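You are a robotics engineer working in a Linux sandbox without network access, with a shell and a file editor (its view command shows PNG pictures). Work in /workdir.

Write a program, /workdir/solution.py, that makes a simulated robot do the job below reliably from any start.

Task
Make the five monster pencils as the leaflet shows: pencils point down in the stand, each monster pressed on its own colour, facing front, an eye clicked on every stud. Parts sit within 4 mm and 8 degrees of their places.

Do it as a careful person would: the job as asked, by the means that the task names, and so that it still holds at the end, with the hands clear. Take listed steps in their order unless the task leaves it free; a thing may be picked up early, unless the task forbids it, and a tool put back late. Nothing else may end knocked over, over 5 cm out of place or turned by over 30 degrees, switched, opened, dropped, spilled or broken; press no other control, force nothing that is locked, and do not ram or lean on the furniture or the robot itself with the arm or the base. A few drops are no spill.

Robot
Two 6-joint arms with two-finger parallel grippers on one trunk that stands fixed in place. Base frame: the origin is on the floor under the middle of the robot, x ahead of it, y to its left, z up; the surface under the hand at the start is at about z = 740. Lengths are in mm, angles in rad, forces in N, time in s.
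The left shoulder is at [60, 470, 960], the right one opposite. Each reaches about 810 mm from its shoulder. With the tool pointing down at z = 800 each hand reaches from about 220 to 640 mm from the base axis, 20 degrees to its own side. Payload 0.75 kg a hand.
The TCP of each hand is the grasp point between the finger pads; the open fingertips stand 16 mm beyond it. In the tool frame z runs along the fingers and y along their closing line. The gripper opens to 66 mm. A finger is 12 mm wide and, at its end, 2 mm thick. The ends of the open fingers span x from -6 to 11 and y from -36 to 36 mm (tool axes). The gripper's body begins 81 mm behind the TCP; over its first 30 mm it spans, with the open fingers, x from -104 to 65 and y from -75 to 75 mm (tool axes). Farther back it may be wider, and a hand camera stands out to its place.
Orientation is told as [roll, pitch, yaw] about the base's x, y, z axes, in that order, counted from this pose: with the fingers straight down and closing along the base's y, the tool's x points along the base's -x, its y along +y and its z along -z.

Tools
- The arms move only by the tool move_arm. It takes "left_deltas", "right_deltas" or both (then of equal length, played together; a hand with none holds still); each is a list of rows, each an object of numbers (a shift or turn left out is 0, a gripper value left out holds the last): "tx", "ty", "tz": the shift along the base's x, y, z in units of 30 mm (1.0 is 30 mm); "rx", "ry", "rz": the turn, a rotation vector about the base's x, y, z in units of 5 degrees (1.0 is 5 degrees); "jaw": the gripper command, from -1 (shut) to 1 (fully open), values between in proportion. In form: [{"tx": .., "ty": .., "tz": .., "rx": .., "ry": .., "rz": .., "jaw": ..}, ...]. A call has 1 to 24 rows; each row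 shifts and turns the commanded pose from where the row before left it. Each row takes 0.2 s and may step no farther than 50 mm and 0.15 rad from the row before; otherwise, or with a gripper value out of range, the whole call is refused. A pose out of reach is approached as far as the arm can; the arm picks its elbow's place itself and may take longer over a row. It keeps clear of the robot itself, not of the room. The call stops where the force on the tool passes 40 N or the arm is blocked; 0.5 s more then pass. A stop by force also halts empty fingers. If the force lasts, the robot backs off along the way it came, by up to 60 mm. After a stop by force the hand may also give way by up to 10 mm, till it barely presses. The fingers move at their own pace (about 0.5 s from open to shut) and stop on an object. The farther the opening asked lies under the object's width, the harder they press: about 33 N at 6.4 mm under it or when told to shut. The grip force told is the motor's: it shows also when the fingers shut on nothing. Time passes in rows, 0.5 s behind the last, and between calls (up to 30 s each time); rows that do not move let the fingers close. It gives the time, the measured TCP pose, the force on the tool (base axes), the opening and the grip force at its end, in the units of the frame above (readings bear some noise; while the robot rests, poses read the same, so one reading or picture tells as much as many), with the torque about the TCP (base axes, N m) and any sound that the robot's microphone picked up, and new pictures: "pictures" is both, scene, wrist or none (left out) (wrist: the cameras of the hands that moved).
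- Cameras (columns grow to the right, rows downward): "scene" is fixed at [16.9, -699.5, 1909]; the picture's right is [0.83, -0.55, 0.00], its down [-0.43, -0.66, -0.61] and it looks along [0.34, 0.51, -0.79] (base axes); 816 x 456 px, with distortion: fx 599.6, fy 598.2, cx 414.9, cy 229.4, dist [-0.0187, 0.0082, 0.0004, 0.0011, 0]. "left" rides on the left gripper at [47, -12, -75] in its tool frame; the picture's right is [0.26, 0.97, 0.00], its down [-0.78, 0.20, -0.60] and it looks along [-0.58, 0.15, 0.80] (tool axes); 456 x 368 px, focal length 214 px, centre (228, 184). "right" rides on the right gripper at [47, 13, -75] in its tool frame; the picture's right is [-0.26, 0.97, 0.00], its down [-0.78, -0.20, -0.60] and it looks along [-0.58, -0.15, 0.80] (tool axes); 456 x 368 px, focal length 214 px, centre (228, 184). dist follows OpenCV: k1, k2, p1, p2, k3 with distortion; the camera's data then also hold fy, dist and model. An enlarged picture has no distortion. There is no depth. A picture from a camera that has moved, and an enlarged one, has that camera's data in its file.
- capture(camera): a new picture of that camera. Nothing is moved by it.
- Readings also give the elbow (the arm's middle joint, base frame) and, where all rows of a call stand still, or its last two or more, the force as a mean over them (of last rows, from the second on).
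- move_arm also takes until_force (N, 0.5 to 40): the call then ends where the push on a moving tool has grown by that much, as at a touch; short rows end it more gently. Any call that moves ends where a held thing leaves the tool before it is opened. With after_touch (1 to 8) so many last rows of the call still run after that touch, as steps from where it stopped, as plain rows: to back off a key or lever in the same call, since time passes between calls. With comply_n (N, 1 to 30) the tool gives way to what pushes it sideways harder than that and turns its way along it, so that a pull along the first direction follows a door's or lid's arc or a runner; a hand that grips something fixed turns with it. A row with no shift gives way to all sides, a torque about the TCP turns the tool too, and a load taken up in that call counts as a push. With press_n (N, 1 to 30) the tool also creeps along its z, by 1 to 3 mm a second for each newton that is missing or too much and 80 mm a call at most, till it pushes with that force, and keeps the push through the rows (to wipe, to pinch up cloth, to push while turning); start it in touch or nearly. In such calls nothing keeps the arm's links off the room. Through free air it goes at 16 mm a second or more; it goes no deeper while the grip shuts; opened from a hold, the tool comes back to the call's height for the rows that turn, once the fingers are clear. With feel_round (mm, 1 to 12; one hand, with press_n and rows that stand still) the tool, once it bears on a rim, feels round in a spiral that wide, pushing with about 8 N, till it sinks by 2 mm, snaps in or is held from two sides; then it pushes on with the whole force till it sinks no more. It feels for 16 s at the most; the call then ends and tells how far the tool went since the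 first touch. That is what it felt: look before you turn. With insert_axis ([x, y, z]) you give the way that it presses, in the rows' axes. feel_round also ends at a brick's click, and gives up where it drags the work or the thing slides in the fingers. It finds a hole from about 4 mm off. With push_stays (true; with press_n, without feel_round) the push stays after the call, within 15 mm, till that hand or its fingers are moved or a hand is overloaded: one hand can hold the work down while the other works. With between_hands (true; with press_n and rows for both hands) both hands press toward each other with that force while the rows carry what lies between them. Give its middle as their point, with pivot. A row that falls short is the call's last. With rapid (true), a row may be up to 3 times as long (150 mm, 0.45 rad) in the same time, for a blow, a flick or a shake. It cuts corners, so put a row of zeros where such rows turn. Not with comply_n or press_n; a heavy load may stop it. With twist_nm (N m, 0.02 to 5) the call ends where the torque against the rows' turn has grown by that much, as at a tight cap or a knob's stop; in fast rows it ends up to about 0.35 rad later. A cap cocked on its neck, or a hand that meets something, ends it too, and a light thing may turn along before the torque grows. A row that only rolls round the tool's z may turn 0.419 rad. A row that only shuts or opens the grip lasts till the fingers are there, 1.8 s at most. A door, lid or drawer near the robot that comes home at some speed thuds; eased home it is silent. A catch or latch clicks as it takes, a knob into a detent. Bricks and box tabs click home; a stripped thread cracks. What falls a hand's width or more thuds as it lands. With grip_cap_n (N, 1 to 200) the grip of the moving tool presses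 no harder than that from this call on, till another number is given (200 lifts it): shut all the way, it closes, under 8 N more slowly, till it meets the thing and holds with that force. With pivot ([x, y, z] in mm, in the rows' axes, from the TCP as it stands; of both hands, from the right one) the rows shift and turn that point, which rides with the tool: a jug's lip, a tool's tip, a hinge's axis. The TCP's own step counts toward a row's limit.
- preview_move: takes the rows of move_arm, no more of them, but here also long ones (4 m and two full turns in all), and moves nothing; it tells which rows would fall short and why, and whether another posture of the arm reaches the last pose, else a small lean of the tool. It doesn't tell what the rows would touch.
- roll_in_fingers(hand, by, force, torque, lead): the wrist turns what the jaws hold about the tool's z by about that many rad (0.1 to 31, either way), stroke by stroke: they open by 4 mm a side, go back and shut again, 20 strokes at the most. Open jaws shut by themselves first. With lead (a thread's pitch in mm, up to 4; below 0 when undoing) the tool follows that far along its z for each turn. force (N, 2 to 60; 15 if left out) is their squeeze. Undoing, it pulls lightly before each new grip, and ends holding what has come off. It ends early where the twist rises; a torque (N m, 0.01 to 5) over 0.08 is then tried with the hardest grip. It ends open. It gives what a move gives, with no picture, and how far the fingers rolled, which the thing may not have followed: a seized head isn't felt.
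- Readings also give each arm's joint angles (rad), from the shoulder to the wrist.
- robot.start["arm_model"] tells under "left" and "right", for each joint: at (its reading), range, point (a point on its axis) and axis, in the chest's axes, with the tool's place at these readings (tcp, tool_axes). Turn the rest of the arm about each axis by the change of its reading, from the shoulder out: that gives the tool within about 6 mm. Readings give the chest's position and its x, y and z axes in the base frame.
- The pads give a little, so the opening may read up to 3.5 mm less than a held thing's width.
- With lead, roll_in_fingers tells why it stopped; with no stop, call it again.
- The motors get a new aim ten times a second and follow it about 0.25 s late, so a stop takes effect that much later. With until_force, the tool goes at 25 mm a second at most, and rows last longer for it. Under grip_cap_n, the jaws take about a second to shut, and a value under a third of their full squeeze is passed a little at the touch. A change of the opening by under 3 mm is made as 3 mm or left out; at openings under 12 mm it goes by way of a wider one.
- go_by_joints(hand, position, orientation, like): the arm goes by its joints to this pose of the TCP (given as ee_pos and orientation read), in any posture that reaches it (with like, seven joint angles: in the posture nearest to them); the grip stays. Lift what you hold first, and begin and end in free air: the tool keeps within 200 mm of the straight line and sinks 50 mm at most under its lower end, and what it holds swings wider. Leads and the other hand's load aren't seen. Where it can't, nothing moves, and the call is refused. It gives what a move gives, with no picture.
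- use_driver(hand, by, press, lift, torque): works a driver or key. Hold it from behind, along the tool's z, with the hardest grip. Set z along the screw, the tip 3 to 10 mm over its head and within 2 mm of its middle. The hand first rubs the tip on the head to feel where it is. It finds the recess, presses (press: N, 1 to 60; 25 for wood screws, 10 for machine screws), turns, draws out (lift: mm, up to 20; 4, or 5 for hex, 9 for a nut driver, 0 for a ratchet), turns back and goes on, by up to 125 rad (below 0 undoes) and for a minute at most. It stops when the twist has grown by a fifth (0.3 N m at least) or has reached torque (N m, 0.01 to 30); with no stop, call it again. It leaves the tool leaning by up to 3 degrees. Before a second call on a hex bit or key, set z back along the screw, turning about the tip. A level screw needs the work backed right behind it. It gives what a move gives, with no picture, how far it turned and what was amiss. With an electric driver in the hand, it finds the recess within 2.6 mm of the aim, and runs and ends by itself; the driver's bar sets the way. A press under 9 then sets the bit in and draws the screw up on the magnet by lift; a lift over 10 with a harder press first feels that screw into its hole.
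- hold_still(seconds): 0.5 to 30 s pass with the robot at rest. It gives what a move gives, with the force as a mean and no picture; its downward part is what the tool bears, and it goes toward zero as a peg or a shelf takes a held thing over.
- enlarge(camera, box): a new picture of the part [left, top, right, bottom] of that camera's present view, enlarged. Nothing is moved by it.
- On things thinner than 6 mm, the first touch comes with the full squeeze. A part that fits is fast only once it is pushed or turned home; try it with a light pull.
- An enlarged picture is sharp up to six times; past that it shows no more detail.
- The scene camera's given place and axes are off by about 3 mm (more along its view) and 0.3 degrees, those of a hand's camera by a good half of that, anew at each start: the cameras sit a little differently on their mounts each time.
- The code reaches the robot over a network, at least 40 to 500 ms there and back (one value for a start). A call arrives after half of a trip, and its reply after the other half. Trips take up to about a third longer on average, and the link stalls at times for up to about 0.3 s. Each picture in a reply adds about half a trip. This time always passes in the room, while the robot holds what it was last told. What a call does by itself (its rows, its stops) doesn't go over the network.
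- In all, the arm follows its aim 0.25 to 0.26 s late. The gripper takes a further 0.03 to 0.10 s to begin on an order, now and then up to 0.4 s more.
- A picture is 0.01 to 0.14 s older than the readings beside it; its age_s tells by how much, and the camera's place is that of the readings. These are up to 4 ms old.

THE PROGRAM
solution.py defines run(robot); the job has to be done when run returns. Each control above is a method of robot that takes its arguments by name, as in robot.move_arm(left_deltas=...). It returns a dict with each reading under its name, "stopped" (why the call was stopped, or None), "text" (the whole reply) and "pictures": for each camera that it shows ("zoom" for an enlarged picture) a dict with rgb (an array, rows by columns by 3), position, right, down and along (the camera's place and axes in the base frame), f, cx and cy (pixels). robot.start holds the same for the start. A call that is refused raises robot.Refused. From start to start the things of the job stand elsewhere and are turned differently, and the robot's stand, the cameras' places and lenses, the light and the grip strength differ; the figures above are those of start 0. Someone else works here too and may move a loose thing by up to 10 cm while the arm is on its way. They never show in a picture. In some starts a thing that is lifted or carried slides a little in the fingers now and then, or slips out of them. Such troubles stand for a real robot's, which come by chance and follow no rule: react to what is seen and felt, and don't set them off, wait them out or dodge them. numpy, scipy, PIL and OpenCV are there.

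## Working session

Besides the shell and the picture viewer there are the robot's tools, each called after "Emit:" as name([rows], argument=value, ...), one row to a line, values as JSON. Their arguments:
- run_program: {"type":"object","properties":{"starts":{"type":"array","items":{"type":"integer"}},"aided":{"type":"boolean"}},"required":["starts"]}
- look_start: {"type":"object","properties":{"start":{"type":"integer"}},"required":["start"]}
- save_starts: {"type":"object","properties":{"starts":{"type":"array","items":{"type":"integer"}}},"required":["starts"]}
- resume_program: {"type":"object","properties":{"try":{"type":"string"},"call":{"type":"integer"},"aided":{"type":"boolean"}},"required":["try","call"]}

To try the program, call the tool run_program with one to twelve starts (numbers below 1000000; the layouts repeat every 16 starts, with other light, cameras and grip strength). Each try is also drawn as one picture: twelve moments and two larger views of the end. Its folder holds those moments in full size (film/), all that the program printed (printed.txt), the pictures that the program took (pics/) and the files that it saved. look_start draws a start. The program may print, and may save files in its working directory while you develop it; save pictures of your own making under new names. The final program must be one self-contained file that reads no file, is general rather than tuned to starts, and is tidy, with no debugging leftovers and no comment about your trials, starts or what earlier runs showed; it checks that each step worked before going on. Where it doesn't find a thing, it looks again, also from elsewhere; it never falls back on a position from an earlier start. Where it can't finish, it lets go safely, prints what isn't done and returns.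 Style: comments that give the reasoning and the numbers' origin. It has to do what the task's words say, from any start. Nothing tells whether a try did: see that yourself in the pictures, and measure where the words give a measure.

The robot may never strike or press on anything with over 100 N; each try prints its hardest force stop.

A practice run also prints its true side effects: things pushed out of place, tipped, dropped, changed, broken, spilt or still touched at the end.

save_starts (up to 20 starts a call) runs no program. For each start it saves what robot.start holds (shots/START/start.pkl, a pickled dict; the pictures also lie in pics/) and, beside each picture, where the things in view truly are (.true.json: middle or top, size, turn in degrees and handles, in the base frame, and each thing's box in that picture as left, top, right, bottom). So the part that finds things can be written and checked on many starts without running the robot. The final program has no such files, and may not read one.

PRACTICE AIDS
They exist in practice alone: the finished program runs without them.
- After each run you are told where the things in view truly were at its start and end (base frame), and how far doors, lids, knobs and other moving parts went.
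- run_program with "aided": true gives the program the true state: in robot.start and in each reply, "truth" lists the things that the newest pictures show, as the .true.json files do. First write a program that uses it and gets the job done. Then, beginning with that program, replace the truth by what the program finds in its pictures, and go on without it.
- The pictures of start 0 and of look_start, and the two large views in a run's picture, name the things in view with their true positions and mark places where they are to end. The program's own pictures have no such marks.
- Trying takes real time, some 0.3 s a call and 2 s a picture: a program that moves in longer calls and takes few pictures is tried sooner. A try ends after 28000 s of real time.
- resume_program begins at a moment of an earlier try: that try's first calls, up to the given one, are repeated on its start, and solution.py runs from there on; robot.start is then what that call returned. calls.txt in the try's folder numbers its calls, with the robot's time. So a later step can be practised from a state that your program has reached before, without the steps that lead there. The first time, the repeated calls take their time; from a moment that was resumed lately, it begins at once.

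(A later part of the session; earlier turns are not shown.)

```bash
cd /workdir && cat src/j_look.py src/k_job.py src/l_run.py
```

```text
# ---------------------------------------------------------------- looking closely

def toward(azimuth, weight=1., most=np.pi):
    """A wish that the line of sight heads this way, within `most`; 40 degrees off costs `weight`."""
    def wish(sight):
        off = np.abs(wrap(heading(sight) - azimuth))
        return np.where(off <= most, weight * (off / 0.7) ** 2, np.inf)
    return wish


def athwart(line):
    """A wish that it heads across this line: 50 degrees or more from it, and 32 at least."""
    def wish(sight):
        apart = np.abs(np.sin(heading(sight) - heading(line)))
        return np.where(apart > 0.53, 2 * ramp(apart, 0.77, 0.53) ** 2, np.inf)
    return wish


def anyhow(sight):
    return 0.


def face(rig, target, rises, wish, parts, heights=()):
    """Bring a free hand's camera to face the target, which lies in these parts. Gives the arm.

    The picture also shows the points at `heights` over the target. The hand stays higher than a
    monster on the mat, in case someone has moved one.
    """
    choices, low = [], solid([600, 0, rig.world.level], (600, 1500, 40))
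    for arm in rig.arms:
        other = rig.other(arm)
        if not arm.held:
            busy = other.solids(None if other.held else PARKED)
            hidden_by, keep_off = rig.world.solids(parts) + busy, rig.world.solids() + busy + [low]
            choices.append((arm, *vantage(arm, target + np.outer((0, *heights), UP), rises, wish, hidden_by, keep_off)))
    arm, q, cost = min(choices, key=lambda choice: choice[2])
    log('  face', arm.name, target, cost)  #dev
    if q is None:
        raise Unseen('no hand can get a look at %s' % target.round())
    other = rig.other(arm)
    if not other.held:
        other.park()
    arm.travel(q, hold=2, jaw=OPEN)
    return arm


def inspect_pencil(view, pencil, across):
    """Bring a pencil's line up to date, in the plane that it spans with `across`."""
    across = unit(across - pencil.axes[:, 2] * (across @ pencil.axes[:, 2]))
    sheet = Mosaic([view], pencil.place, (115, 45), 1, (pencil.axes[:, 2], across))
    middle, way, score = find_line(sheet, pencil.colour, np.arange(-24, 25, 2.))
    along = (middle - pencil.place) @ way
    log('   pencil line', pencil.axes.T @ (middle - pencil.place), np.degrees(way @ across), score)  #dev
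    if score < 0.12:
        raise Missing('the %s is not where it was' % pencil)
    pencil.move(middle - along * way, rotation(np.cross(pencil.axes[:, 2], way)) @ pencil.axes)


def from_above(sight):
    return 3 + 3 * sight[:, 2]


def inspect_monster(rig, monster):
    """Find a standing monster's pose from two sides: its place by its studs, its turn by its mouth.

    On its pencil it leans by some degrees, which the shaft shows; the mouth would seem turned by that.
    """
    colour, own = monster.colour, [monster, *monster.eyes.values(), rig.world.pencils[monster.colour]]
    upright = rig.world.pencil_top(colour) if monster.placed else monster.place     # it may have swung over
    monster.move(np.r_[(monster.place + upright)[:2] / 2, upright[2]], turn(2, heading(monster.axes[:, 0])))
    top = monster.place + FLANGE * UP
    above = face(rig, top, (-70, -62, -54), from_above, own).zoom(top, 54)
    first, angle = sight_crown(above, monster, top, 22, np.radians(np.arange(-90, 90, 4)))
    if first.score < 0.22:
        log('   above', first.score)  #dev
        raise (Trouble if monster.placed else Missing)('the %s is not where it was' % monster)
    top = first.at_height(top[2])
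    monster.move(top - FLANGE * UP, turn(2, angle * (not monster.placed or abs(angle) < 0.6)) @ monster.axes)
    observer = face(rig, monster.place, (-36, -28, -20), toward(heading(monster.axes[:, 0])), own, (26, -38))
    front = observer.zoom(monster.place - 5 * UP + 8 * bool(monster.eyes) * UP, 62)
    second, _ = sight_crown(front, monster, top, 9)
    top, miss = meeting([first, second])
    top, axes = second.nearest(top), np.eye(3)      # the two hands may disagree by some mm
    higher = EYE_HEIGHT * len(monster.eyes) / len(studs_of(colour))     # where eyes were seen instead of studs
    if monster.placed:
        shaft = sight_shaft(front, colour, top - 68 * UP, 10)
        if shaft.score < 0.2:
            log('   shaft', shaft.score)  #dev
            raise Trouble('the %s is not on its pencil' % monster)
        axes = rotation(np.cross(UP, unit(top + higher * UP - shaft.point)))
    place = top + higher * UP - (FLANGE + higher) * axes[:, 2]
    angle, plain = face_turn(front, colour, place, axes)
    log('   monster', place, np.degrees(angle), 'pair', np.degrees(heading(monster.axes[:, 0])), 'scores', first.score, second.score, plain, 'miss', miss, 'lean', np.degrees(axes[:2, 2]), true(rig, 'monster', place))  #dev
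    if second.score < 0.18 or miss > 4 or plain < 0.12 or abs(place[2] - monster.place[2]) > 9:
        raise Trouble('the %s is not as it should be' % monster)
    monster.move(place, turn(2, angle))
    return above


def inspect_eye(rig, eye):
    """Find an upright eye's pose by its ball and its pupil, from above."""
    above = face(rig, eye.place, (-75, -67, -59), from_above, [eye]).zoom(eye.place, 36)
    pupil = sight_pupil(above, eye.place + eye.axes @ PUPIL, 12)
    ball = sight_ball(above, pupil.at_height(eye.place[2] + PUPIL[2]) - PUPIL[2] * UP, 13)
    place = ball.at_height(eye.place[2])
    back = place - pupil.at_height(eye.place[2] + PUPIL[2])
    log('   eye', place, np.degrees(heading(back)), 'scores', ball.score, pupil.score, norm(back[:2]), true(rig, 'eye', place))  #dev
    if ball.score < 0.18 or pupil.score < 0.25 or abs(norm(back[:2]) + PUPIL[0]) > 1.8:
        raise Missing('the eye is not where it was')
    eye.move(place, turn(2, heading(back)))


def look_round(rig, part, rises, half):
    """Close-ups of a part on the mat from three sides."""
    return [face(rig, part.place, rises, toward(azimuth, 2), [part]).zoom(part.place, half) for azimuth in (2.1, 0, -2.1)]


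def search_eye(rig, eye):
    """Find roughly how an eye rests, by its pupil and its smooth collar. One that has tipped lies on its face or back.

    One grip can roll it by 72 degrees, so no more is noted; what is left shows at the next search.
    """
    yaws, pitches = combinations(np.radians(np.arange(0, 360, 6)), np.radians(np.arange(-156, 204, 12)))
    turned = turn(2, yaws) @ turn(1, pitches)
    scores, pupils, collars = np.zeros(len(turned)), turned[None] @ PUPIL, -9 * turned[None, :, :, 2]
    for view in look_round(rig, eye, (-48, -38), 44):
        ball = sight_ball(view, eye.place, 22)
        if ball.score > 0.18:
            eye.move(ball.at_height(eye.place[2]), eye.axes)
            patch = Patch(view, eye.place, 20)
            ribs, on_ball = patch.blur(grooves(patch)[1], 0.5), (norm(patch.at, axis=2) < 8.5) & (patch.grey < 248)
            smooth = (ramp(ribs, np.percentile(ribs[norm(patch.at, axis=2) < 8.5], 70) + 1e-3, 0) - 0.35) * on_ball
            for image, points in (patch.blur(np.maximum(pupil_score(patch), 0), 1.5), pupils), (patch.blur(smooth, 3) / 2, collars):
                scores += (patch.shown_at(image, eye.place + points) * (points @ patch.sight < 3))[0]   # unless behind the ball
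        log('   fallen?', ball.score, eye.place, scores.max(), np.degrees([yaws[scores.argmax()], pitches[scores.argmax()]]), true(rig, 'eye', eye.place))  #dev
    if scores.max() < 0.15:
        raise Missing('the eye is not where it was')
    eye.move(eye.place, turn(2, yaws[scores.argmax()]) @ turn(1, np.clip(pitches[scores.argmax()], -1.25, 1.25)))


def search_monster(rig, monster):
    """Find roughly how a monster rests on the mat: its studs show whether it stands, or which way it lies."""
    level = rig.world.level
    seen = [sight_body(view, monster.colour, monster.place) for view in look_round(rig, monster, (-38, -30), 64)]
    middle, miss = meeting([body for body, _, _ in seen])
    ways = np.r_[[UP], turn(2, np.radians(np.arange(0, 360, 6)))[:, :, 0]]
    scores = sum(patch.shown_at(patch.blur(studs, 8), body.nearest(middle) + 24 * ways[None])[0] for body, patch, studs in seen)
    log('   fallen?', middle, miss, scores[0], scores.max(), np.degrees(heading(scores ** 2 @ ways)), true(rig, 'monster', middle))  #dev
    if miss > 6 or scores.max() < 0.02:
        raise Missing('the %s is not where it was' % monster)
    if scores.max() > 1.5 * scores[0]:      # its middle is 15 high on its back, 23 on its side
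        monster.move(np.r_[middle[:2], np.clip(middle[2] + 2, level + 15, level + 23)], lying(unit(scores[1:] ** 2 @ ways[1:])))
    else:
        faces = [face_turn(patch.view, monster.colour, body.point + 3 * UP, np.eye(3)) for body, patch, _ in seen]
        log('   faces', np.array(faces) * [57.3, 100])  #dev
        monster.move(np.r_[middle[:2], level - SOCKET], turn(2, max(faces, key=lambda found: found[1])[0]))


def inspect_loose(rig, part):
    """Find a loose monster's or eye's pose. One that the survey left in doubt may have fallen."""
    search, inspect = (search_eye, inspect_eye) if part.kind == 'eye' else (search_monster, inspect_monster)
    try:
        if part.doubt > 0.4:
            search(rig, part)
        if not part.fallen():
            inspect(rig, part)
    except (Missing, Unseen) as trouble:
        rig.world.blanks += [part.place] * (part.kind == 'eye')
        raise Missing(trouble) from trouble
    part.known, part.doubt = True, float(part.fallen())


def sight_twice(arm, p, R, guess, sight, reach):
    """Find a point with an arm's own camera: from beside a pose, then from about there, where it stays.

    The arms' errors, up to 7 mm between them, hardly change over so short a way. So what is
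    measured like this at taking and again at placing fits together within a millimetre.
    """
    def look(sideways, expected):
        shifts = np.transpose(combinations(np.arange(-54, 37, 6), sideways, (0, -8, -16, -28, -44, -62)))
        q, seen = arm.joints(p + shifts @ R.T, R), (expected - p) @ R - shifts
        steep = -unit(seen - arm.mount[0]) @ R[2]
        cost = (arm.strain(q) + np.abs(shifts) @ [1 / 40, -1 / 30, 1 / 25] + 3 * ramp(steep, 0.5, 0.2) ** 2
                + 24 * ramp(arm.outlook(seen), 24, -16) ** 2 + 9 * ramp(arm.clearance(q, arm.obstacles()), 14, 2) ** 2)
        best = np.argmin(cost + arm.rig.whim(len(q)))
        log('   look', shifts[best], arm.outlook(seen)[best], steep[best], arm.clearance(q[best], arm.obstacles()), cost[best])  #dev
        arm.travel(q[best], hold=2)
        return sight(arm.zoom(expected, reach + 24), expected, reach), shifts[best, 1]

    first, side = look((60, -60, 50, -50, 40, -40), guess)
    if first.score < 0.3:
        first = max(first, look(np.copysign([60, 50, 40], -side), guess)[0], key=lambda sighting: sighting.score)
    second, _ = look((0,), first.point if first.score > 0.22 else guess)
    point, miss = meeting([first, second])
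    log('   twice', point, 'd', point - guess, 'miss', miss, 'scores', first.score, second.score)  #dev
    if miss > 1 or abs(point[2] - guess[2]) > 8 or min(first.score, second.score) < 0.22:
        raise Trouble('the thing at %s is not as expected' % guess.round())
    return point


def sight_hole(arm, pencil):
    """Measure a held pencil and its hole with the other hand's camera. Gives the hole.

    A picture tells exactly how far left or right of the hole the pencil is, wherever its camera
    truly stands. So a second one, from another side if that can be had, settles the rest.
    """
    rig, hole = arm.rig, arm.rig.world.hole(pencil.colour)
    across, sight = pencil.axes[:, 0], None     # the pads keep the pencil in the plane between them
    for _ in range(2):
        try:
            observer = face(rig, hole + 55 * UP, (-35, -25), athwart(across), [pencil], (-55, 40, 80))
        except Unseen:
            if sight is None:
                raise
            break
        view = rig.kept(observer.view(observer.picture()))  #dev
        #final view = observer.view(observer.picture())
        inspect_pencil(view, pencil, across)
        arm.hold(pencil)
        top = Mosaic([view], hole, 22, 0.5)
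        seen, score = top.best(top.blur(1 - top.ring(top.grey, 0, 5.4) / (top.ring(top.grey, 7.2, 10) + 1), 0.7) * (norm(top.at, axis=2) < 12))
        log('   hole', seen - hole, score)  #dev
        if score < 0.2:
            raise Missing('the hole for the %s is not where it was' % pencil)
        normal = np.cross(UP, seen - view.place)
        hole = seen if sight is None else hole + across * ((seen - hole) @ normal) / (across @ normal)
        across = sight = unit(np.cross(normal, UP))
        if arm.clearance(arm.q, observer.solids())[0] < 0: log('   OVERLAP')  #dev
    log('   pencil in grip', arm.grip.at, np.degrees(arm.grip.axes[1, 2]), hole - rig.world.hole(pencil.colour))  #dev
    return hole


def sight_socket(arm, pencil):
    """Measure a held monster against the pencil just under it, with the other hand's camera.

    The soft body may sit 3 off between the pads, and the socket forgives 1. Each level view
    tells how far left or right of the pencil it is; the grip is corrected by that.
    """
    rig, monster, wish = arm.rig, arm.held, anyhow
    lines, misses = [[0.25, 0, 0], [0, 0.25, 0], UP], [0., 0., 0.]      # what no view tells stays as it was
    neck = pencil.place + (PENCIL_LENGTH / 2 - 7) * pencil.axes[:, 2]
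    for _ in range(2):
        try:
            view = face(rig, neck + 17 * UP, (-4, 4, 12), wish, [monster, pencil], (22, -22)).zoom(neck + 24 * UP, 38)
        except Unseen:
            break
        socket, foot = monster.place + SOCKET * monster.axes[:, 2], sight_foot(view, monster)
        shaft = sight_shaft(view, pencil.colour, neck + foot.point - socket, 5)
        across, wish = unit(np.cross(socket - view.place, UP)), athwart(socket - view.place)
        log('   socket', across * 10, (foot.point - socket - shaft.point + neck) @ across, 'frames', shaft.point - neck, 'gap', socket[2] - neck[2] - 7, 'scores', foot.score, shaft.score)  #dev
        pickle.dump((monster.colour, socket, monster.place, monster.axes, neck, tuple(foot), tuple(shaft), view.__dict__), open('peeks.pkl', 'ab'))  #dev
        if foot.score > 0.8 and shaft.score > 0.3:
            lines.append(across)
            misses.append((foot.point - socket - shaft.point + neck) @ across)
    miss = np.linalg.lstsq(lines, misses, rcond=None)[0]
    log('   socket is off by', miss, 'tool', arm.pose()[1].T @ miss)  #dev
    monster.move(monster.place + miss, monster.axes)
    arm.hold(monster)
    rig.other(arm).park()


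def sight_askew(observer, monster, eye):
    """By how much a monster on its pencil would have to turn to face as an eye does; zero if it isn't plain."""
    view = observer.zoom(monster.place - 30 * UP, 60)
    high, low = (sight_shaft(view, monster.colour, monster.place - deep * UP, 12) for deep in (43, 80))
    axes = rotation(np.cross(UP, unit(high.point - low.point)))
< truncated lines 267-554 >
...cil]), 78)
    arm.travel(arm.joints(*arm.grip.pose(home + 78 * UP, axes)), hold=1)
    for _ in range(2):
        check_hold(arm)
        hole = sight_hole(arm, pencil)
        rig.other(arm).park()
        point, R = arm.grip.at - PENCIL_LENGTH / 2 * arm.grip.axes[:, 2], axes @ arm.grip.axes.T
        friction = touch_down(arm, point, hole, R, 3, HOLE_DEPTH - 9, 7, 1)
        log('   depth', arm.where(point) - hole)  #dev
        if arm.where(point)[2] < hole[2] - 25:      # from there it slides home by itself
            break
        withdraw(arm, point, friction, hole, 24)
    else:
        raise Trouble('the %s does not go into its hole' % pencil)
    check_hold(arm)
    pencil.placed = True
    let_go(arm, friction)
    pencil.move(home, np.eye(3))


def leaning(hole, point):
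    """The lean of a pencil whose line passes a point. It rocks about a spot 25 down its hole, by up to 5 degrees."""
    swing = np.cross(UP, unit(point - hole + 25 * UP))
    return rotation(swing * 0.087 / max(norm(swing), 0.087))


def note_top(world, pencil, top):
    axes = leaning(world.hole(pencil.colour), top)
    pencil.move(top - PENCIL_LENGTH / 2 * axes[:, 2], axes)


def check_pencil(rig, pencil):
    """Its end has to show over its hole."""
    top = rig.world.pencil_top(pencil.colour)
    seen = sight_top(face(rig, top, (-60, -50, -40), from_above, [pencil]).zoom(top, 36), pencil.colour, top, 20)
    log('   top', seen.point - top, seen.score, true(rig, 'pencil', pencil.place))  #dev
    if seen.score < 0.22:
        raise Missing('the %s is not seen in its hole' % pencil)
    note_top(rig.world, pencil, seen.at_height(top[2]))
    pencil.checked = True


def press_monster(rig, monster):
    """Press a monster on. Where no arm reaches so, it goes on turned by one flat and is set right afterward."""
    world, pencil, turns = rig.world, rig.world.pencils[monster.colour], np.radians([-30, 0, 30])
    upright, top = world.pencil_top(pencil.colour), pencil.place + PENCIL_LENGTH / 2 * pencil.axes[:, 2]
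    arm, axes = fetch_turned(rig, monster, upright, world.front() @ turn(2, turns), 3 * (turns != 0),
                             world.solids([monster, pencil]), 66)
    p, R = arm.grip.pose(top + (34 - SOCKET) * UP, axes)
    log('   yaw', np.degrees(heading(axes[:, 0])))  #dev
    try:
        for aside in round_about(rig, R, 1.7, 1):
            top = sight_twice(arm, p, R, top, lambda view, guess, reach: sight_top(view, pencil.colour, guess, reach), 18)
            note_top(world, pencil, top)
            log('   hover', top - upright, aside, gap_to_truth(rig, monster), true(rig, 'pencil', pencil.place))  #dev
            if has_slid(arm):
                raise Trouble('the %s has slid in the fingers' % monster)
            socket = arm.grip.at + SOCKET * arm.grip.axes[:, 2]
            arm.settle(socket, top + 17 * UP, hover(arm, socket, top, R, 21), (1.5, 1.5, 5, 0.025, 0.025, 0.03), 3)
            sight_socket(arm, pencil)
            socket = arm.grip.at + SOCKET * arm.grip.axes[:, 2]
            friction = touch_down(arm, socket, top + aside, R, 3, 9, 5, 0.5)
            if arm.where(socket)[2] < top[2] - 5:
                # A leaning pencil would be wedged in its hole, so the push brings it half way upright.
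                press(arm, socket, np.r_[(top + upright)[:2] / 2, top[2]] + aside, R, friction, 1.2, 38)
            if not rig.clicked() and arm.where(socket)[2] < top[2] + SOCKET + 1 and not has_slid(arm):    # home, even if the snap went unheard
                rig.heard += 'snap'
            if not rig.clicked():
                withdraw(arm, socket, friction, top, 12)
            if rig.clicked():
                break
        else:
            raise Trouble('the %s does not click onto its pencil' % monster)
    finally:
        monster.placed = pencil.checked = rig.clicked()
    let_go(arm, friction)


def turn_front(rig, monster):
    """See that a monster sits on its pencil with all its eyes so far, and turn it till it faces front."""
    world, grips = rig.world, grips_for('monster')[0]
    for attempt in range(4):
        above = inspect_monster(rig, monster)
        for stud, eye in list(monster.eyes.items()):
            ball = sight_seated(above, monster, stud, 7)
            pupil = sight_pupil(above, ball.point + monster.axes @ PUPIL, 6); b = ball.at_height(eye.place[2]) - pupil.at_height(eye.place[2] + PUPIL[2]); log('   has eye', ball.score, pupil.score, np.degrees(heading(b)), norm(b[:2]), true(rig, 'eye', eye.place))  #dev
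            if ball.score < 0.18 and sight_stud(above, monster.colour, monster.stud(stud), 5).score > 0.35:
                world.eyes.remove(monster.eyes.pop(stud))
                raise Trouble('the %s has lost an eye' % monster)
        solids = world.solids([monster, world.pencils[monster.colour]])
        # the shut fingers, too, have to pass the eyes
        shut = [effort(arm, grips, monster.place, monster.axes, solids, 34, 0) for arm in rig.arms]
        costs = 2 * dislike(rig, 'monster') + shut + sum(efforts(rig, 'monster', monster.place, axes, solids)
                                                         for axes in (monster.axes, world.front()))
        askew = world.askew(monster)
        if np.degrees(abs(askew)) < (4.2 + 0.8 * attempt if costs.min() < 8 else 6.5):       # the task allows 8, and the look is good to 1.5
            monster.checked = True
            return
        arm, grip = cheapest(rig, monster, costs)
        grasp(arm, monster, grip)
        beyond = np.clip(-0.7 * askew, -0.09, 0.09) * (attempt > 0)     # what is left after a turn has sprung back
        place, R = monster.place, turn(2, beyond) @ world.front() @ arm.grip.axes.T
        arm.slide(place - R @ arm.grip.at, R, step=6, hold=1)
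        log('    turn', monster.place - place, np.degrees(turn_between(world.front(), monster.axes)), arm.force)  #dev
        arm.settle(arm.grip.at, place, R, (1.5, 1.5, 2, 0.03, 0.03, 0.012), 4)
        let_go(arm)
    raise Trouble('the %s does not stay facing front' % monster)


def seating(rig, monster, stud, beside):
    """The cost of each arm and grip for an eye on a stud, with eyes on the studs `beside` it.

    There the fingers open by 6 only, not by the 9 to spare that they are reckoned with.
    """
    solids = rig.world.solids([monster, *monster.eyes.values()])
    solids += [solid(monster.stud(k) + EYE_HEIGHT * UP, radius=EYE_RADIUS - 3) for k in beside]
    return efforts(rig, 'eye', monster.stud(stud) + EYE_HEIGHT * UP, monster.axes, solids, 32)


def press_eye(rig, monster):
    """Click an eye on a bare stud, with its pupil to the front.

    Two eyes are only 4 apart, too little for a finger: the stud that is easier to get at beside
    an eye is left for last. The eye that suits it best is taken.
    """
    world, bare = rig.world, monster.bare_studs()
    if rig.failures < 2:        # each press may turn it a little
        inspect_monster(rig, monster)
    loose = {eye: taking(rig, eye) for eye in world.eyes if not eye.placed}
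    if not loose:
        raise Missing('no loose eye is to be seen')
    if len(bare) == 2:
        fetching = np.minimum(np.min(list(loose.values()), 0), 4 + dislike(rig, 'eye'))
        bare.sort(key=lambda first: np.min(fetching + seating(rig, monster, 1 - first, [first])))
    stud, placing = bare[0], seating(rig, monster, bare[0], list(monster.eyes))
    while True:
        eye = min(loose, key=lambda eye: min(np.min(loose[eye] + placing), 4 + loose[eye].min()) + 8 * eye.doubt)
        if eye.known:
            break
        inspect_loose(rig, eye)
        loose[eye] = taking(rig, eye)
    arm = fetch(rig, eye, placing)

    def sight(view, guess, reach):
        from_crown = monster.stud(stud) - monster.place - FLANGE * UP
        crown, angle = sight_crown(view, monster, guess - from_crown, reach)
        return sight_stud(view, monster.colour, crown.point + turn(2, angle) @ from_crown, 4)

    foot = arm.grip.at - EYE_HEIGHT * arm.grip.axes[:, 2]
    try:
        for aside in round_about(rig, monster.axes @ arm.grip.axes.T, 1.8, 2):
            p, R = arm.grip.pose(monster.stud(stud) + (EYE_HEIGHT + 32) * UP, monster.axes)
            flange = sight_twice(arm, p, R, monster.stud(stud), sight, 16)
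            monster.move(monster.place + flange - monster.stud(stud), monster.axes)
            log('   hover', stud, aside, gap_to_truth(rig, eye), gap_to_truth(rig, monster))  #dev
            if has_slid(arm):
                raise Trouble('the eye has slid in the fingers')
            R = leaning(world.hole(monster.colour), monster.place) @ R      # it clicks only if square to its stud
            target = flange + aside
            friction = touch_down(arm, foot, target, R, 7, 0, 4, 0.4)
            if arm.where(foot)[2] < flange[2] + 3:      # an eye that bears higher stands on the pin, which is 5 high
                log('   at', gap_to_truth(rig, eye), gap_to_truth(rig, monster))  #dev
                if monster.colour in TWO_EYED and not rig.clicked():
                    target = square_up(arm, foot, target, R, monster, stud)
                press(arm, foot, target, R, friction, 0.7, 5)
                if not rig.clicked() and brings_along(arm, foot, friction, monster):
                    press(arm, foot, target, R, friction, 0.7, 5)
                    rig.heard += 'snap'
            if not rig.clicked():
                withdraw(arm, foot, friction, flange, 14)
            if rig.clicked():
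                break
        else:
            raise Trouble('the eye does not click onto the %s' % monster)
    finally:
        eye.placed = monster.checked = rig.clicked()
        if eye.placed:
            monster.eyes[stud], monster.finished = eye, False
    let_go(arm, friction)
    ball = sight_seated(arm.zoom(eye.place, 44), monster, stud, 14)
    log('   left', ball.point - eye.place, ball.score, gap_to_truth(rig, eye), true(rig, 'monster', monster.place), true(rig, 'eye', eye.place))  #dev
    monster.checked = ball.score > 0.2 and 'pop' not in rig.heard
    if monster.checked:
        monster.move(monster.place + (ball.point - monster.stud(stud)) * [1, 1, 0], monster.axes)


def check_finished(rig, monster):
    """Pressing the eyes on may have turned it."""
    turn_front(rig, monster)
    monster.finished = True


# ---------------------------------------------------------------- the whole job

def undone(world):
    """What is left to do, in the leaflet's order: the step, its part and words for it.

    A monster that has turned since it was set may go on creeping, so it gets its last look last.
    """
    pencils, monsters = world.pencils.values(), world.monsters.values()
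    return ([(check_pencil, p, 'may not stand in its hole') if p.placed else (stand_pencil, p, 'is not in the stand')
             for p in pencils if not p.checked]
            + [(turn_front, m, 'may not face front') if m.placed else (press_monster, m, 'is not on its pencil')
               for m in monsters if not m.checked]
            + [(press_eye, m, 'lacks an eye') for m in monsters for _ in m.bare_studs()]
            + [(check_finished, m, 'may not face front')
               for m in sorted(monsters, key=lambda m: world.surveyed and abs(world.askew(m))) if not m.finished])


def back_off(arm):
    """From wherever a step ended, get the hand up into free air, leaving what is already placed."""
    if arm.held and arm.held.placed:
        let_go(arm)
    elif arm.clearance(arm.q, arm.obstacles())[0] < 12:
        if not arm.held:
            arm.fingers(min(arm.gap + 6, OPEN))
        arm.draw(np.zeros(3), UP if arm.held else way_out(arm.pose()[1]), 45)


def empty(arm):
    """Put a pencil back where it lay, and anything else on the mat, well away from the stand."""
    world, part = arm.rig.world, arm.held
    if part:
        def cost(stop):
            place, axes = stop
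            return (effort(arm, arm.grip.only(None), place + 3 * UP, axes, world.solids([part]), arm.gap + 12)[0]
                    + (place - world.holes[2]) @ world.front()[:, 0] / 50)

        put_down(arm, *(arm.origin if part.kind == 'pencil' else min(stops(world, part), key=cost)))


def recover(rig, missing):
    """After trouble: get clear and empty the hands. If a thing is missing or the trouble recurs, look all over."""
    for action, arm in itertools.product((back_off, empty), rig.arms):
        action(arm)
    if rig.world.surveyed and (missing or rig.failures % 3 == 0):
        survey_again(rig)


def finish(rig):
    """Leave the hands empty and drawn back, as far as that can be done."""
    for arm in rig.arms:
        for action in back_off, empty, Arm.park:
            try:
                action(arm)
            except (Trouble, ValueError) as trouble:
                print('While finishing:', trouble)


def work(rig):
    """Take step after step. After trouble a step is tried again in another way, twelve times at the most.

    A part that was felt or heard to go home holds up the rest for four failed looks at the most.
    """
    failed, troubles, unproven = defaultdict(list), [], []
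    while rig.failures < 12 and len(troubles) < 60 and undone(rig.world):
        try:
            if rig.failures:
                recover(rig, isinstance(troubles[-1], Missing))
            if not rig.world.surveyed:
                first_survey(rig)
            step, part, _ = task = undone(rig.world)[0]
            rig.failed, rig.grips = failed[step, part], []
            rig.tag = '%s %s' % (step.__name__[6:], part.colour); checkpoint(rig, '%d' % rig.calls); log('==', step.__name__, part, 'time', rig.time, 'failures', rig.failures)  #dev
            if rig.failures < 4 or step not in (check_pencil, turn_front, check_finished):
                step(rig, part)
            else:
                part.checked, part.finished = True, step is check_finished
                unproven += [task] * part.finished
                log('WAIVED')  #dev
            rig.failed.clear()
        except (Trouble, ValueError) as trouble:        # the latter where there is nothing to choose from
            print('Trouble:', trouble)
            log('TROUBLE', trouble, rig.calls)  #dev
            if not isinstance(trouble, Trouble): import traceback; log(traceback.format_exc()); print('CRASH')  #dev
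            troubles.append(trouble)
            rig.failed.append(rig.grips)
            rig.grips = []
            if rig.failures > 7 or len(troubles) > 16 or rig.time > 9000: break  #dev
        except Exception:  #dev
            import traceback; log(traceback.format_exc()); print('CRASH'); return  #dev
    finish(rig)
    for _, part, words in unproven + undone(rig.world):
        log('Not done: the %s %s.' % (part, words))  #dev
        #final print('Not done: the %s %s.' % (part, words))


def run(robot):
    work(restore(robot, BLOB) if robot.start['time'] > 1 else Rig(robot, World()))  #dev
    #final work(Rig(robot, World()))
```

```bash
cd /workdir && sed -n '/^def sight_askew/,$p' src/j_look.py; sed -n '1,/^def stand_pencil/p' src/k_job.py
```

```text
def sight_askew(observer, monster, eye):
    """By how much a monster on its pencil would have to turn to face as an eye does; zero if it isn't plain."""
    view = observer.zoom(monster.place - 30 * UP, 60)
    high, low = (sight_shaft(view, monster.colour, monster.place - deep * UP, 12) for deep in (43, 80))
    axes = rotation(np.cross(UP, unit(high.point - low.point)))
    angle, plain = face_turn(view, monster.colour, high.point + 43 * axes[:, 2], axes)
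    askew = wrap(heading(eye.axes[:, 0]) - angle)
    log('   askew', np.degrees(askew), 'monster', np.degrees(angle), 'scores', high.score, low.score, plain, 'az', np.degrees(heading(monster.place - view.place)), true(observer.rig, 'monster', monster.place), gap_to_truth(observer.rig, eye))  #dev
    return askew * (plain > 0.15 and min(high.score, low.score) > 0.3 and abs(askew) < 0.5)


class Imprint(Patch):
    """The fine grain of a part between the fingers, in the tool's axes: it shows whether the part slides."""

    def __init__(self, arm, at, kind):
        half = 14 if kind == 'eye' else 24
        super().__init__(View(arm.enlarged(at, half + 6), *arm.mount, arm.balance), at, half, half / 80)
        shade = np.log(self.grey + 20)
        grain = self.blur(shade, 0.8 * self.step) - self.blur(shade, 2.5 * self.step)
        self.grain = grain / (np.sqrt(self.blur(grain ** 2, 6 * self.step)) + 0.005)       # alike in sun and shade
        with open('imprints.pkl', 'ab') as f: pickle.dump((arm.rig.calls, kind, self.rgb.astype(np.uint8)), f)  #dev

    def since(self, earlier):
        """How far the part has moved across the line of sight; how alike it looks there, and where it was."""
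        match = cv2.matchTemplate(self.grain, earlier.grain[40:-40, 40:-40], cv2.TM_CCOEFF_NORMED)
        _, alike, _, corner = cv2.minMaxLoc(match)
        log('   imprint', (np.array(corner) - 40) * self.step, alike, match[36:45, 36:45].max())  #dev
        return (np.array(corner) - 40) * self.step @ self.directions, alike, match[36:45, 36:45].max()


# ---------------------------------------------------------------- taking and putting down

WIDTHS = {'pencil': (3, 10), 'monster': (24, 52), 'eye': (13, 23)}      # the opening on each, least and most


def check_hold(arm):
    least, most = WIDTHS[arm.held.kind]
    if not least < arm.gap < most:
        raise Missing('the %s is not in the %s hand' % (arm.lose(), arm.name))


def has_slid(arm):
    """Whether the held part sits otherwise than when it was gripped.

    Should this keep happening, the light is the likelier cause; then the touch has to tell.
    """
    check_hold(arm)
    _, alike, unmoved = Imprint(arm, arm.imprint.centre, arm.held.kind).since(arm.imprint)
    return unmoved < min(alike, max(0.8 * alike, 0.18)) and arm.rig.failures < 6


def close_in(arm, part, grip, R):
    """Bring the open fingers round a part. Gives its imprint there, unless it is a pencil.

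    On the last stretch the hand may stray by 2 without the readings showing it, and an eye would
    be turned by the pad that met it first. Its pupil shows that error, where it is in sight.
    """
    for _ in range(3):
        arm.settle(grip.at, part.place, R, (0.6, 0.6, 1, 0.025, 0.025, 0.025), 6)
        imprint = part.kind != 'pencil' and Imprint(arm, arm.local(part.place), part.kind)
        if part.kind != 'eye' or part.fallen():
            break
        expected = arm.local(part.place + part.axes @ PUPIL)
        pupil = sight_pupil(imprint.view, expected, 4.5)
        stray = (pupil.point - expected) * (pupil.score > 0.6)
        log('   stray', stray, pupil.score, 'left', arm.local(part.place) + stray - grip.at)  #dev
        part.move(arm.where(imprint.centre + stray), part.axes)
        if (np.abs(imprint.centre + stray - grip.at) < (1.6, 0.9, 1.6)).all() or not stray.any():
            break
    return imprint


def grasp(arm, part, grip):
    """Come at a part from above, measure it with this hand's camera and grip it."""
    p, R = grip.pose(part.place, part.axes)
    out, part.known = way_out(R), False
    arm.rig.grips.append((arm, grip))
    arm.rig.other(arm).park()
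    if arm.gap < OPEN - 4:
        arm.fingers(OPEN)
    if part.kind == 'pencil':
        arm.travel(arm.joints(p + LIFT * UP, R), hold=2)
        inspect_pencil(arm.rig.kept(arm.view(arm.picture())), part, part.axes[:, 1])  #dev
        #final inspect_pencil(arm.view(arm.picture()), part, part.axes[:, 1])
    elif part.kind == 'eye':
        part.move(sight_twice(arm, p + 36 * out, R, part.place, sight_ball, 12), part.axes)
    elif part.fallen():     # the wide open fingers find it
        arm.travel(arm.joints(p + LIFT * out, R), hold=1)
    else:
        top = sight_twice(arm, p + LIFT * out, R, part.place + FLANGE * UP,
                          lambda view, guess, reach: sight_crown(view, part, guess, reach)[0], 12)
        part.move(top - FLANGE * UP, part.axes)
    p, R = grip.pose(part.place, part.axes)
    arm.slide(p + 28 * out, R, jaw=grips_for(part.kind)[2], hold=1)
    arm.settle(grip.at, part.place + 25 * out, R, (1.5, 1.5, 5, 0.04, 0.04, 0.04), 2)
    arm.slide(p + 6 * out, R, step=6, hold=1)
    before = close_in(arm, part, grip, R)
    was = arm.local(part.place)
    arm.fingers(0)
    shift, alike = np.zeros(3), 1.
    if before:      # the pads push it a little, or the hand
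        arm.imprint = Imprint(arm, before.centre, part.kind)
        shift, alike, _ = arm.imprint.since(before)
        log('   readings say', arm.local(part.place) - was, 'picture', shift)  #dev
        if part.kind == 'eye':
            part.move(arm.where(was + shift), part.axes)
    log('   gripped', part, arm.gap, was - grip.at, arm.local(part.place) - grip.at, gap_to_truth(arm.rig, part))  #dev
    arm.hold(part)
    arm.origin, arm.rig.heard = (part.place, part.axes), ''
    if part.kind != 'eye':
        arm.grip.at[1] = 0      # the pads have centred it
    check_hold(arm)
    if part.kind == 'eye' and (norm(shift) > 3.5 or alike < 0.2):
        let_go(arm)
        raise Trouble('the eye turned as the fingers closed')


def take(arm, part, grip):
    grasp(arm, part, grip)
    start, R = part.place, arm.pose()[1]
    if part.kind == 'monster':      # it jams on its peg unless it is drawn off upright
        arm.draw(arm.grip.at, UP, 26)
    arm.slide(start + LIFT * UP - R @ arm.grip.at, R, step=8, hold=1)
    check_hold(arm)
    log('   lifted', part.place - start, gap_to_truth(arm.rig, part))  #dev


def let_go(arm, friction=None):
    """Ease off, open, and draw the hand up; by the readings while the fingers are beside the part."""
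    at, part = arm.grip.at, arm.held
    if friction is not None:
        arm.relax(at, friction)
    log('   relaxed', part.place, np.degrees(heading(part.axes[:, 0])), arm.force, arm.gap, gap_to_truth(arm.rig, part))  #dev
    arm.lose()
    arm.fingers(min(arm.gap + (6 if part.kind == 'eye' else 18), OPEN))
    log('   opened', arm.where(at) - part.place, arm.gap, gap_to_truth(arm.rig, part))  #dev
    if part.kind == 'pencil' and part.placed:
        arm.retreat(-45 * arm.pose()[1][:, 2])
        return
    out = way_out(arm.pose()[1])
    arm.draw(at, out, 12)
    arm.retreat((28 if part.kind == 'eye' else 55) * out)


def hover(arm, point, target, R, height):
    """Bring a point of the tool over a target, leaning so that the wrist can rest on the way down."""
    start = rotation(-arm.drift(point) * height) @ R
    arm.slide(target + height * UP - start @ point, start, step=8, hold=1)
    return start


def touch_down(arm, point, target, R, free, depth, most, aside):
    """Lower a point of the tool through a target, to `depth` under it or till it bears with `most` N.

    Down to `free` over the target nothing can touch, so the lag there is friction alone; it goes
    lower only once it is within `aside` of the line, and slowly. Gives that friction.
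    """
    drift = arm.drift(point)
    if norm(arm.where(point) - target) > free + 18:
        hover(arm, point, target, R, free + 22)
    lags, waited = [], 0
    for _ in range(40):
        off, before = arm.where(point) - target, arm.lag(point)
        wait = free < off[2] < free + 3 and norm(off[:2]) > aside and waited < 4
        waited += wait
        sink = 0.1 if wait else 2.5 if -10 < off[2] < free + 9 else 5
        arm.nudge(point, target, rotation(-drift * max(off[2] - sink, 0)) @ R, (aside, aside, 1, 0.025, 0.025, 0.03), sink)
        height, lag = arm.where(point)[2] - target[2], arm.lag(point)
        if free < height < off[2] - 1 or not lags and height < off[2] - 1:
            lags += [before, lag]
        log('    down', arm.where(point) - target, np.degrees(turn_between(R, arm.pose()[1])), 'lag', arm.lag(point), arm.force)  #dev
        usual = max(lags if lags and height < free + 6 else lags + [17])    # 17 is the most of any posture
        if arm.rig.clicked() or height < -depth or lag > usual + most:
            break
    return max(lags, default=0.)


def press(arm, point, target, R, friction, aside, depth):
    """Press on through a target till a snap is heard: with 26 N at most, and no deeper than `depth`."""
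    for _ in range(24):
        if (arm.rig.clicked() or arm.lag(point) > friction + 26 or arm.force[2] > 32
                or arm.where(point)[2] < target[2] - depth):
            break
        if arm.held.kind == 'eye' and arm.lag(point) > friction + 12 and has_slid(arm):     # it would roll over
            break
        arm.nudge(point, target, R, (aside, aside, 1, 0.015, 0.015, 0.015), 4)
        log('    press', arm.where(point) - target, np.degrees(turn_between(R, arm.pose()[1])), 'lag', arm.lag(point), arm.force)  #dev
    log('   CLICK' if arm.rig.clicked() else '   NO CLICK', arm.where(point) - target)  #dev


def round_about(rig, R, far, first):
    """Where to aim in six tries: the `first` at the measured spot, four `far` to its sides, the rest at it again.

    Each further attempt begins at another side.
    """
    closing = far * turn(2, 2. * rig.failures) @ unit(R[:, 1] * [1, 1, 0])
    sides = [np.cross(UP, closing), -np.cross(UP, closing), closing, -closing]
    return [np.zeros(3)] * first + sides + [np.zeros(3)] * (2 - first)


def withdraw(arm, point, friction, target, over):
    """Take a part that has not gone in back to `over` the target. It may yet click as the push eases."""
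    log('   BLOCKED')  #dev
    arm.relax(point, friction)
    arm.draw(point, UP, target[2] + over - arm.where(point)[2])
    check_hold(arm)


def brings_along(arm, point, friction, monster):
    """A snap may go unheard, so try a pressed eye with a light pull: if it is fast, the monster rises too."""
    observer = face(arm.rig, monster.place, (-20, -10, 0), anyhow, [monster])
    arm.relax(point, friction)
    before = Imprint(observer, observer.local(monster.place), 'monster')
    arm.draw(point, UP, 5)
    shift, alike, _ = Imprint(observer, before.centre, 'monster').since(before)
    risen = observer.pose()[1][2] @ shift
    log('   pull', risen, alike)  #dev
    observer.park()
    return alike > 0.25 and risen > 3


def square_up(arm, foot, target, R, monster, stud):
    """With an eye on its pin, bring a two-eyed monster to face as the eye does. Gives the new target.

    The pin finds its way into the eye by turning the monster, 5 degrees for each mm that the aim
    was off, and the click would fix that. Moving the eye back by as much turns it back.
    """
    rig, front = arm.rig, heading(monster.axes[:, 0])
    own = [monster, arm.held, *monster.eyes.values(), rig.world.pencils[monster.colour]]
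    try:
        observer = face(rig, monster.place - 10 * UP, (-16, -8, 0), toward(front, 2, 0.9), own, (14, -70))
    except Unseen:
        return target
    for _ in range(3):
        askew = sight_askew(observer, monster, arm.held)
        target = np.r_[arm.where(foot)[:2], target[2]] + askew * np.cross(UP, monster.stud(stud) - monster.place)
        if abs(askew) < 0.06 or rig.clicked():
            break
        for _ in range(3):
            arm.nudge(foot, target, R, (0.3, 0.3, 1, 0.025, 0.025, 0.025), 0.1)
            log('    square', arm.where(foot) - target, 'lag', arm.lag(foot))  #dev
            if norm((arm.where(foot) - target)[:2]) < 0.5:
                break
    observer.park()
    return target


def put_down(arm, place, axes):
    """Set the held part down on the mat and let go of it."""
    part, (p, R) = arm.held, arm.grip.pose(place, axes)
    arm.rig.other(arm).park()
    arm.travel(arm.joints(p + LIFT * UP, R), hold=1)
    check_hold(arm)
    let_go(arm, touch_down(arm, arm.grip.at, place, R, 6, 8, 3, 1.5))
    part.move(place, axes)


def fetch(rig, part, placing):
    """Get a part into a hand that can place it, by way of the mat if need be. Gives the arm."""
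    for _ in range(6):
        if part.kind != 'pencil' and not part.known:
            inspect_loose(rig, part)
        arm, grip, stop = choose(rig, part, placing)
        take(arm, part, grip)
        if stop is None:
            return arm
        put_down(arm, *stop)
    raise Trouble('no hand can bring the %s to its place' % part)


def fetch_turned(rig, part, place, turned, extra, solids, rise):
    """Fetch a part that may go to its place with any of the `turned` axes, each at an extra cost.

    Gives the arm, and the axes that suit the grip it got.
    """
    placing = np.min([efforts(rig, part.kind, place, axes, solids, rise) + e for axes, e in zip(turned, extra)], 0)
    arm = fetch(rig, part, placing)
    costs = [effort(arm, arm.grip.only(None), place, axes, solids, grips_for(part.kind)[2], rise)[0] for axes in turned]
    return arm, turned[np.argmin(costs + extra)]


# ---------------------------------------------------------------- the leaflet's steps

def stand_pencil(rig, pencil):
```

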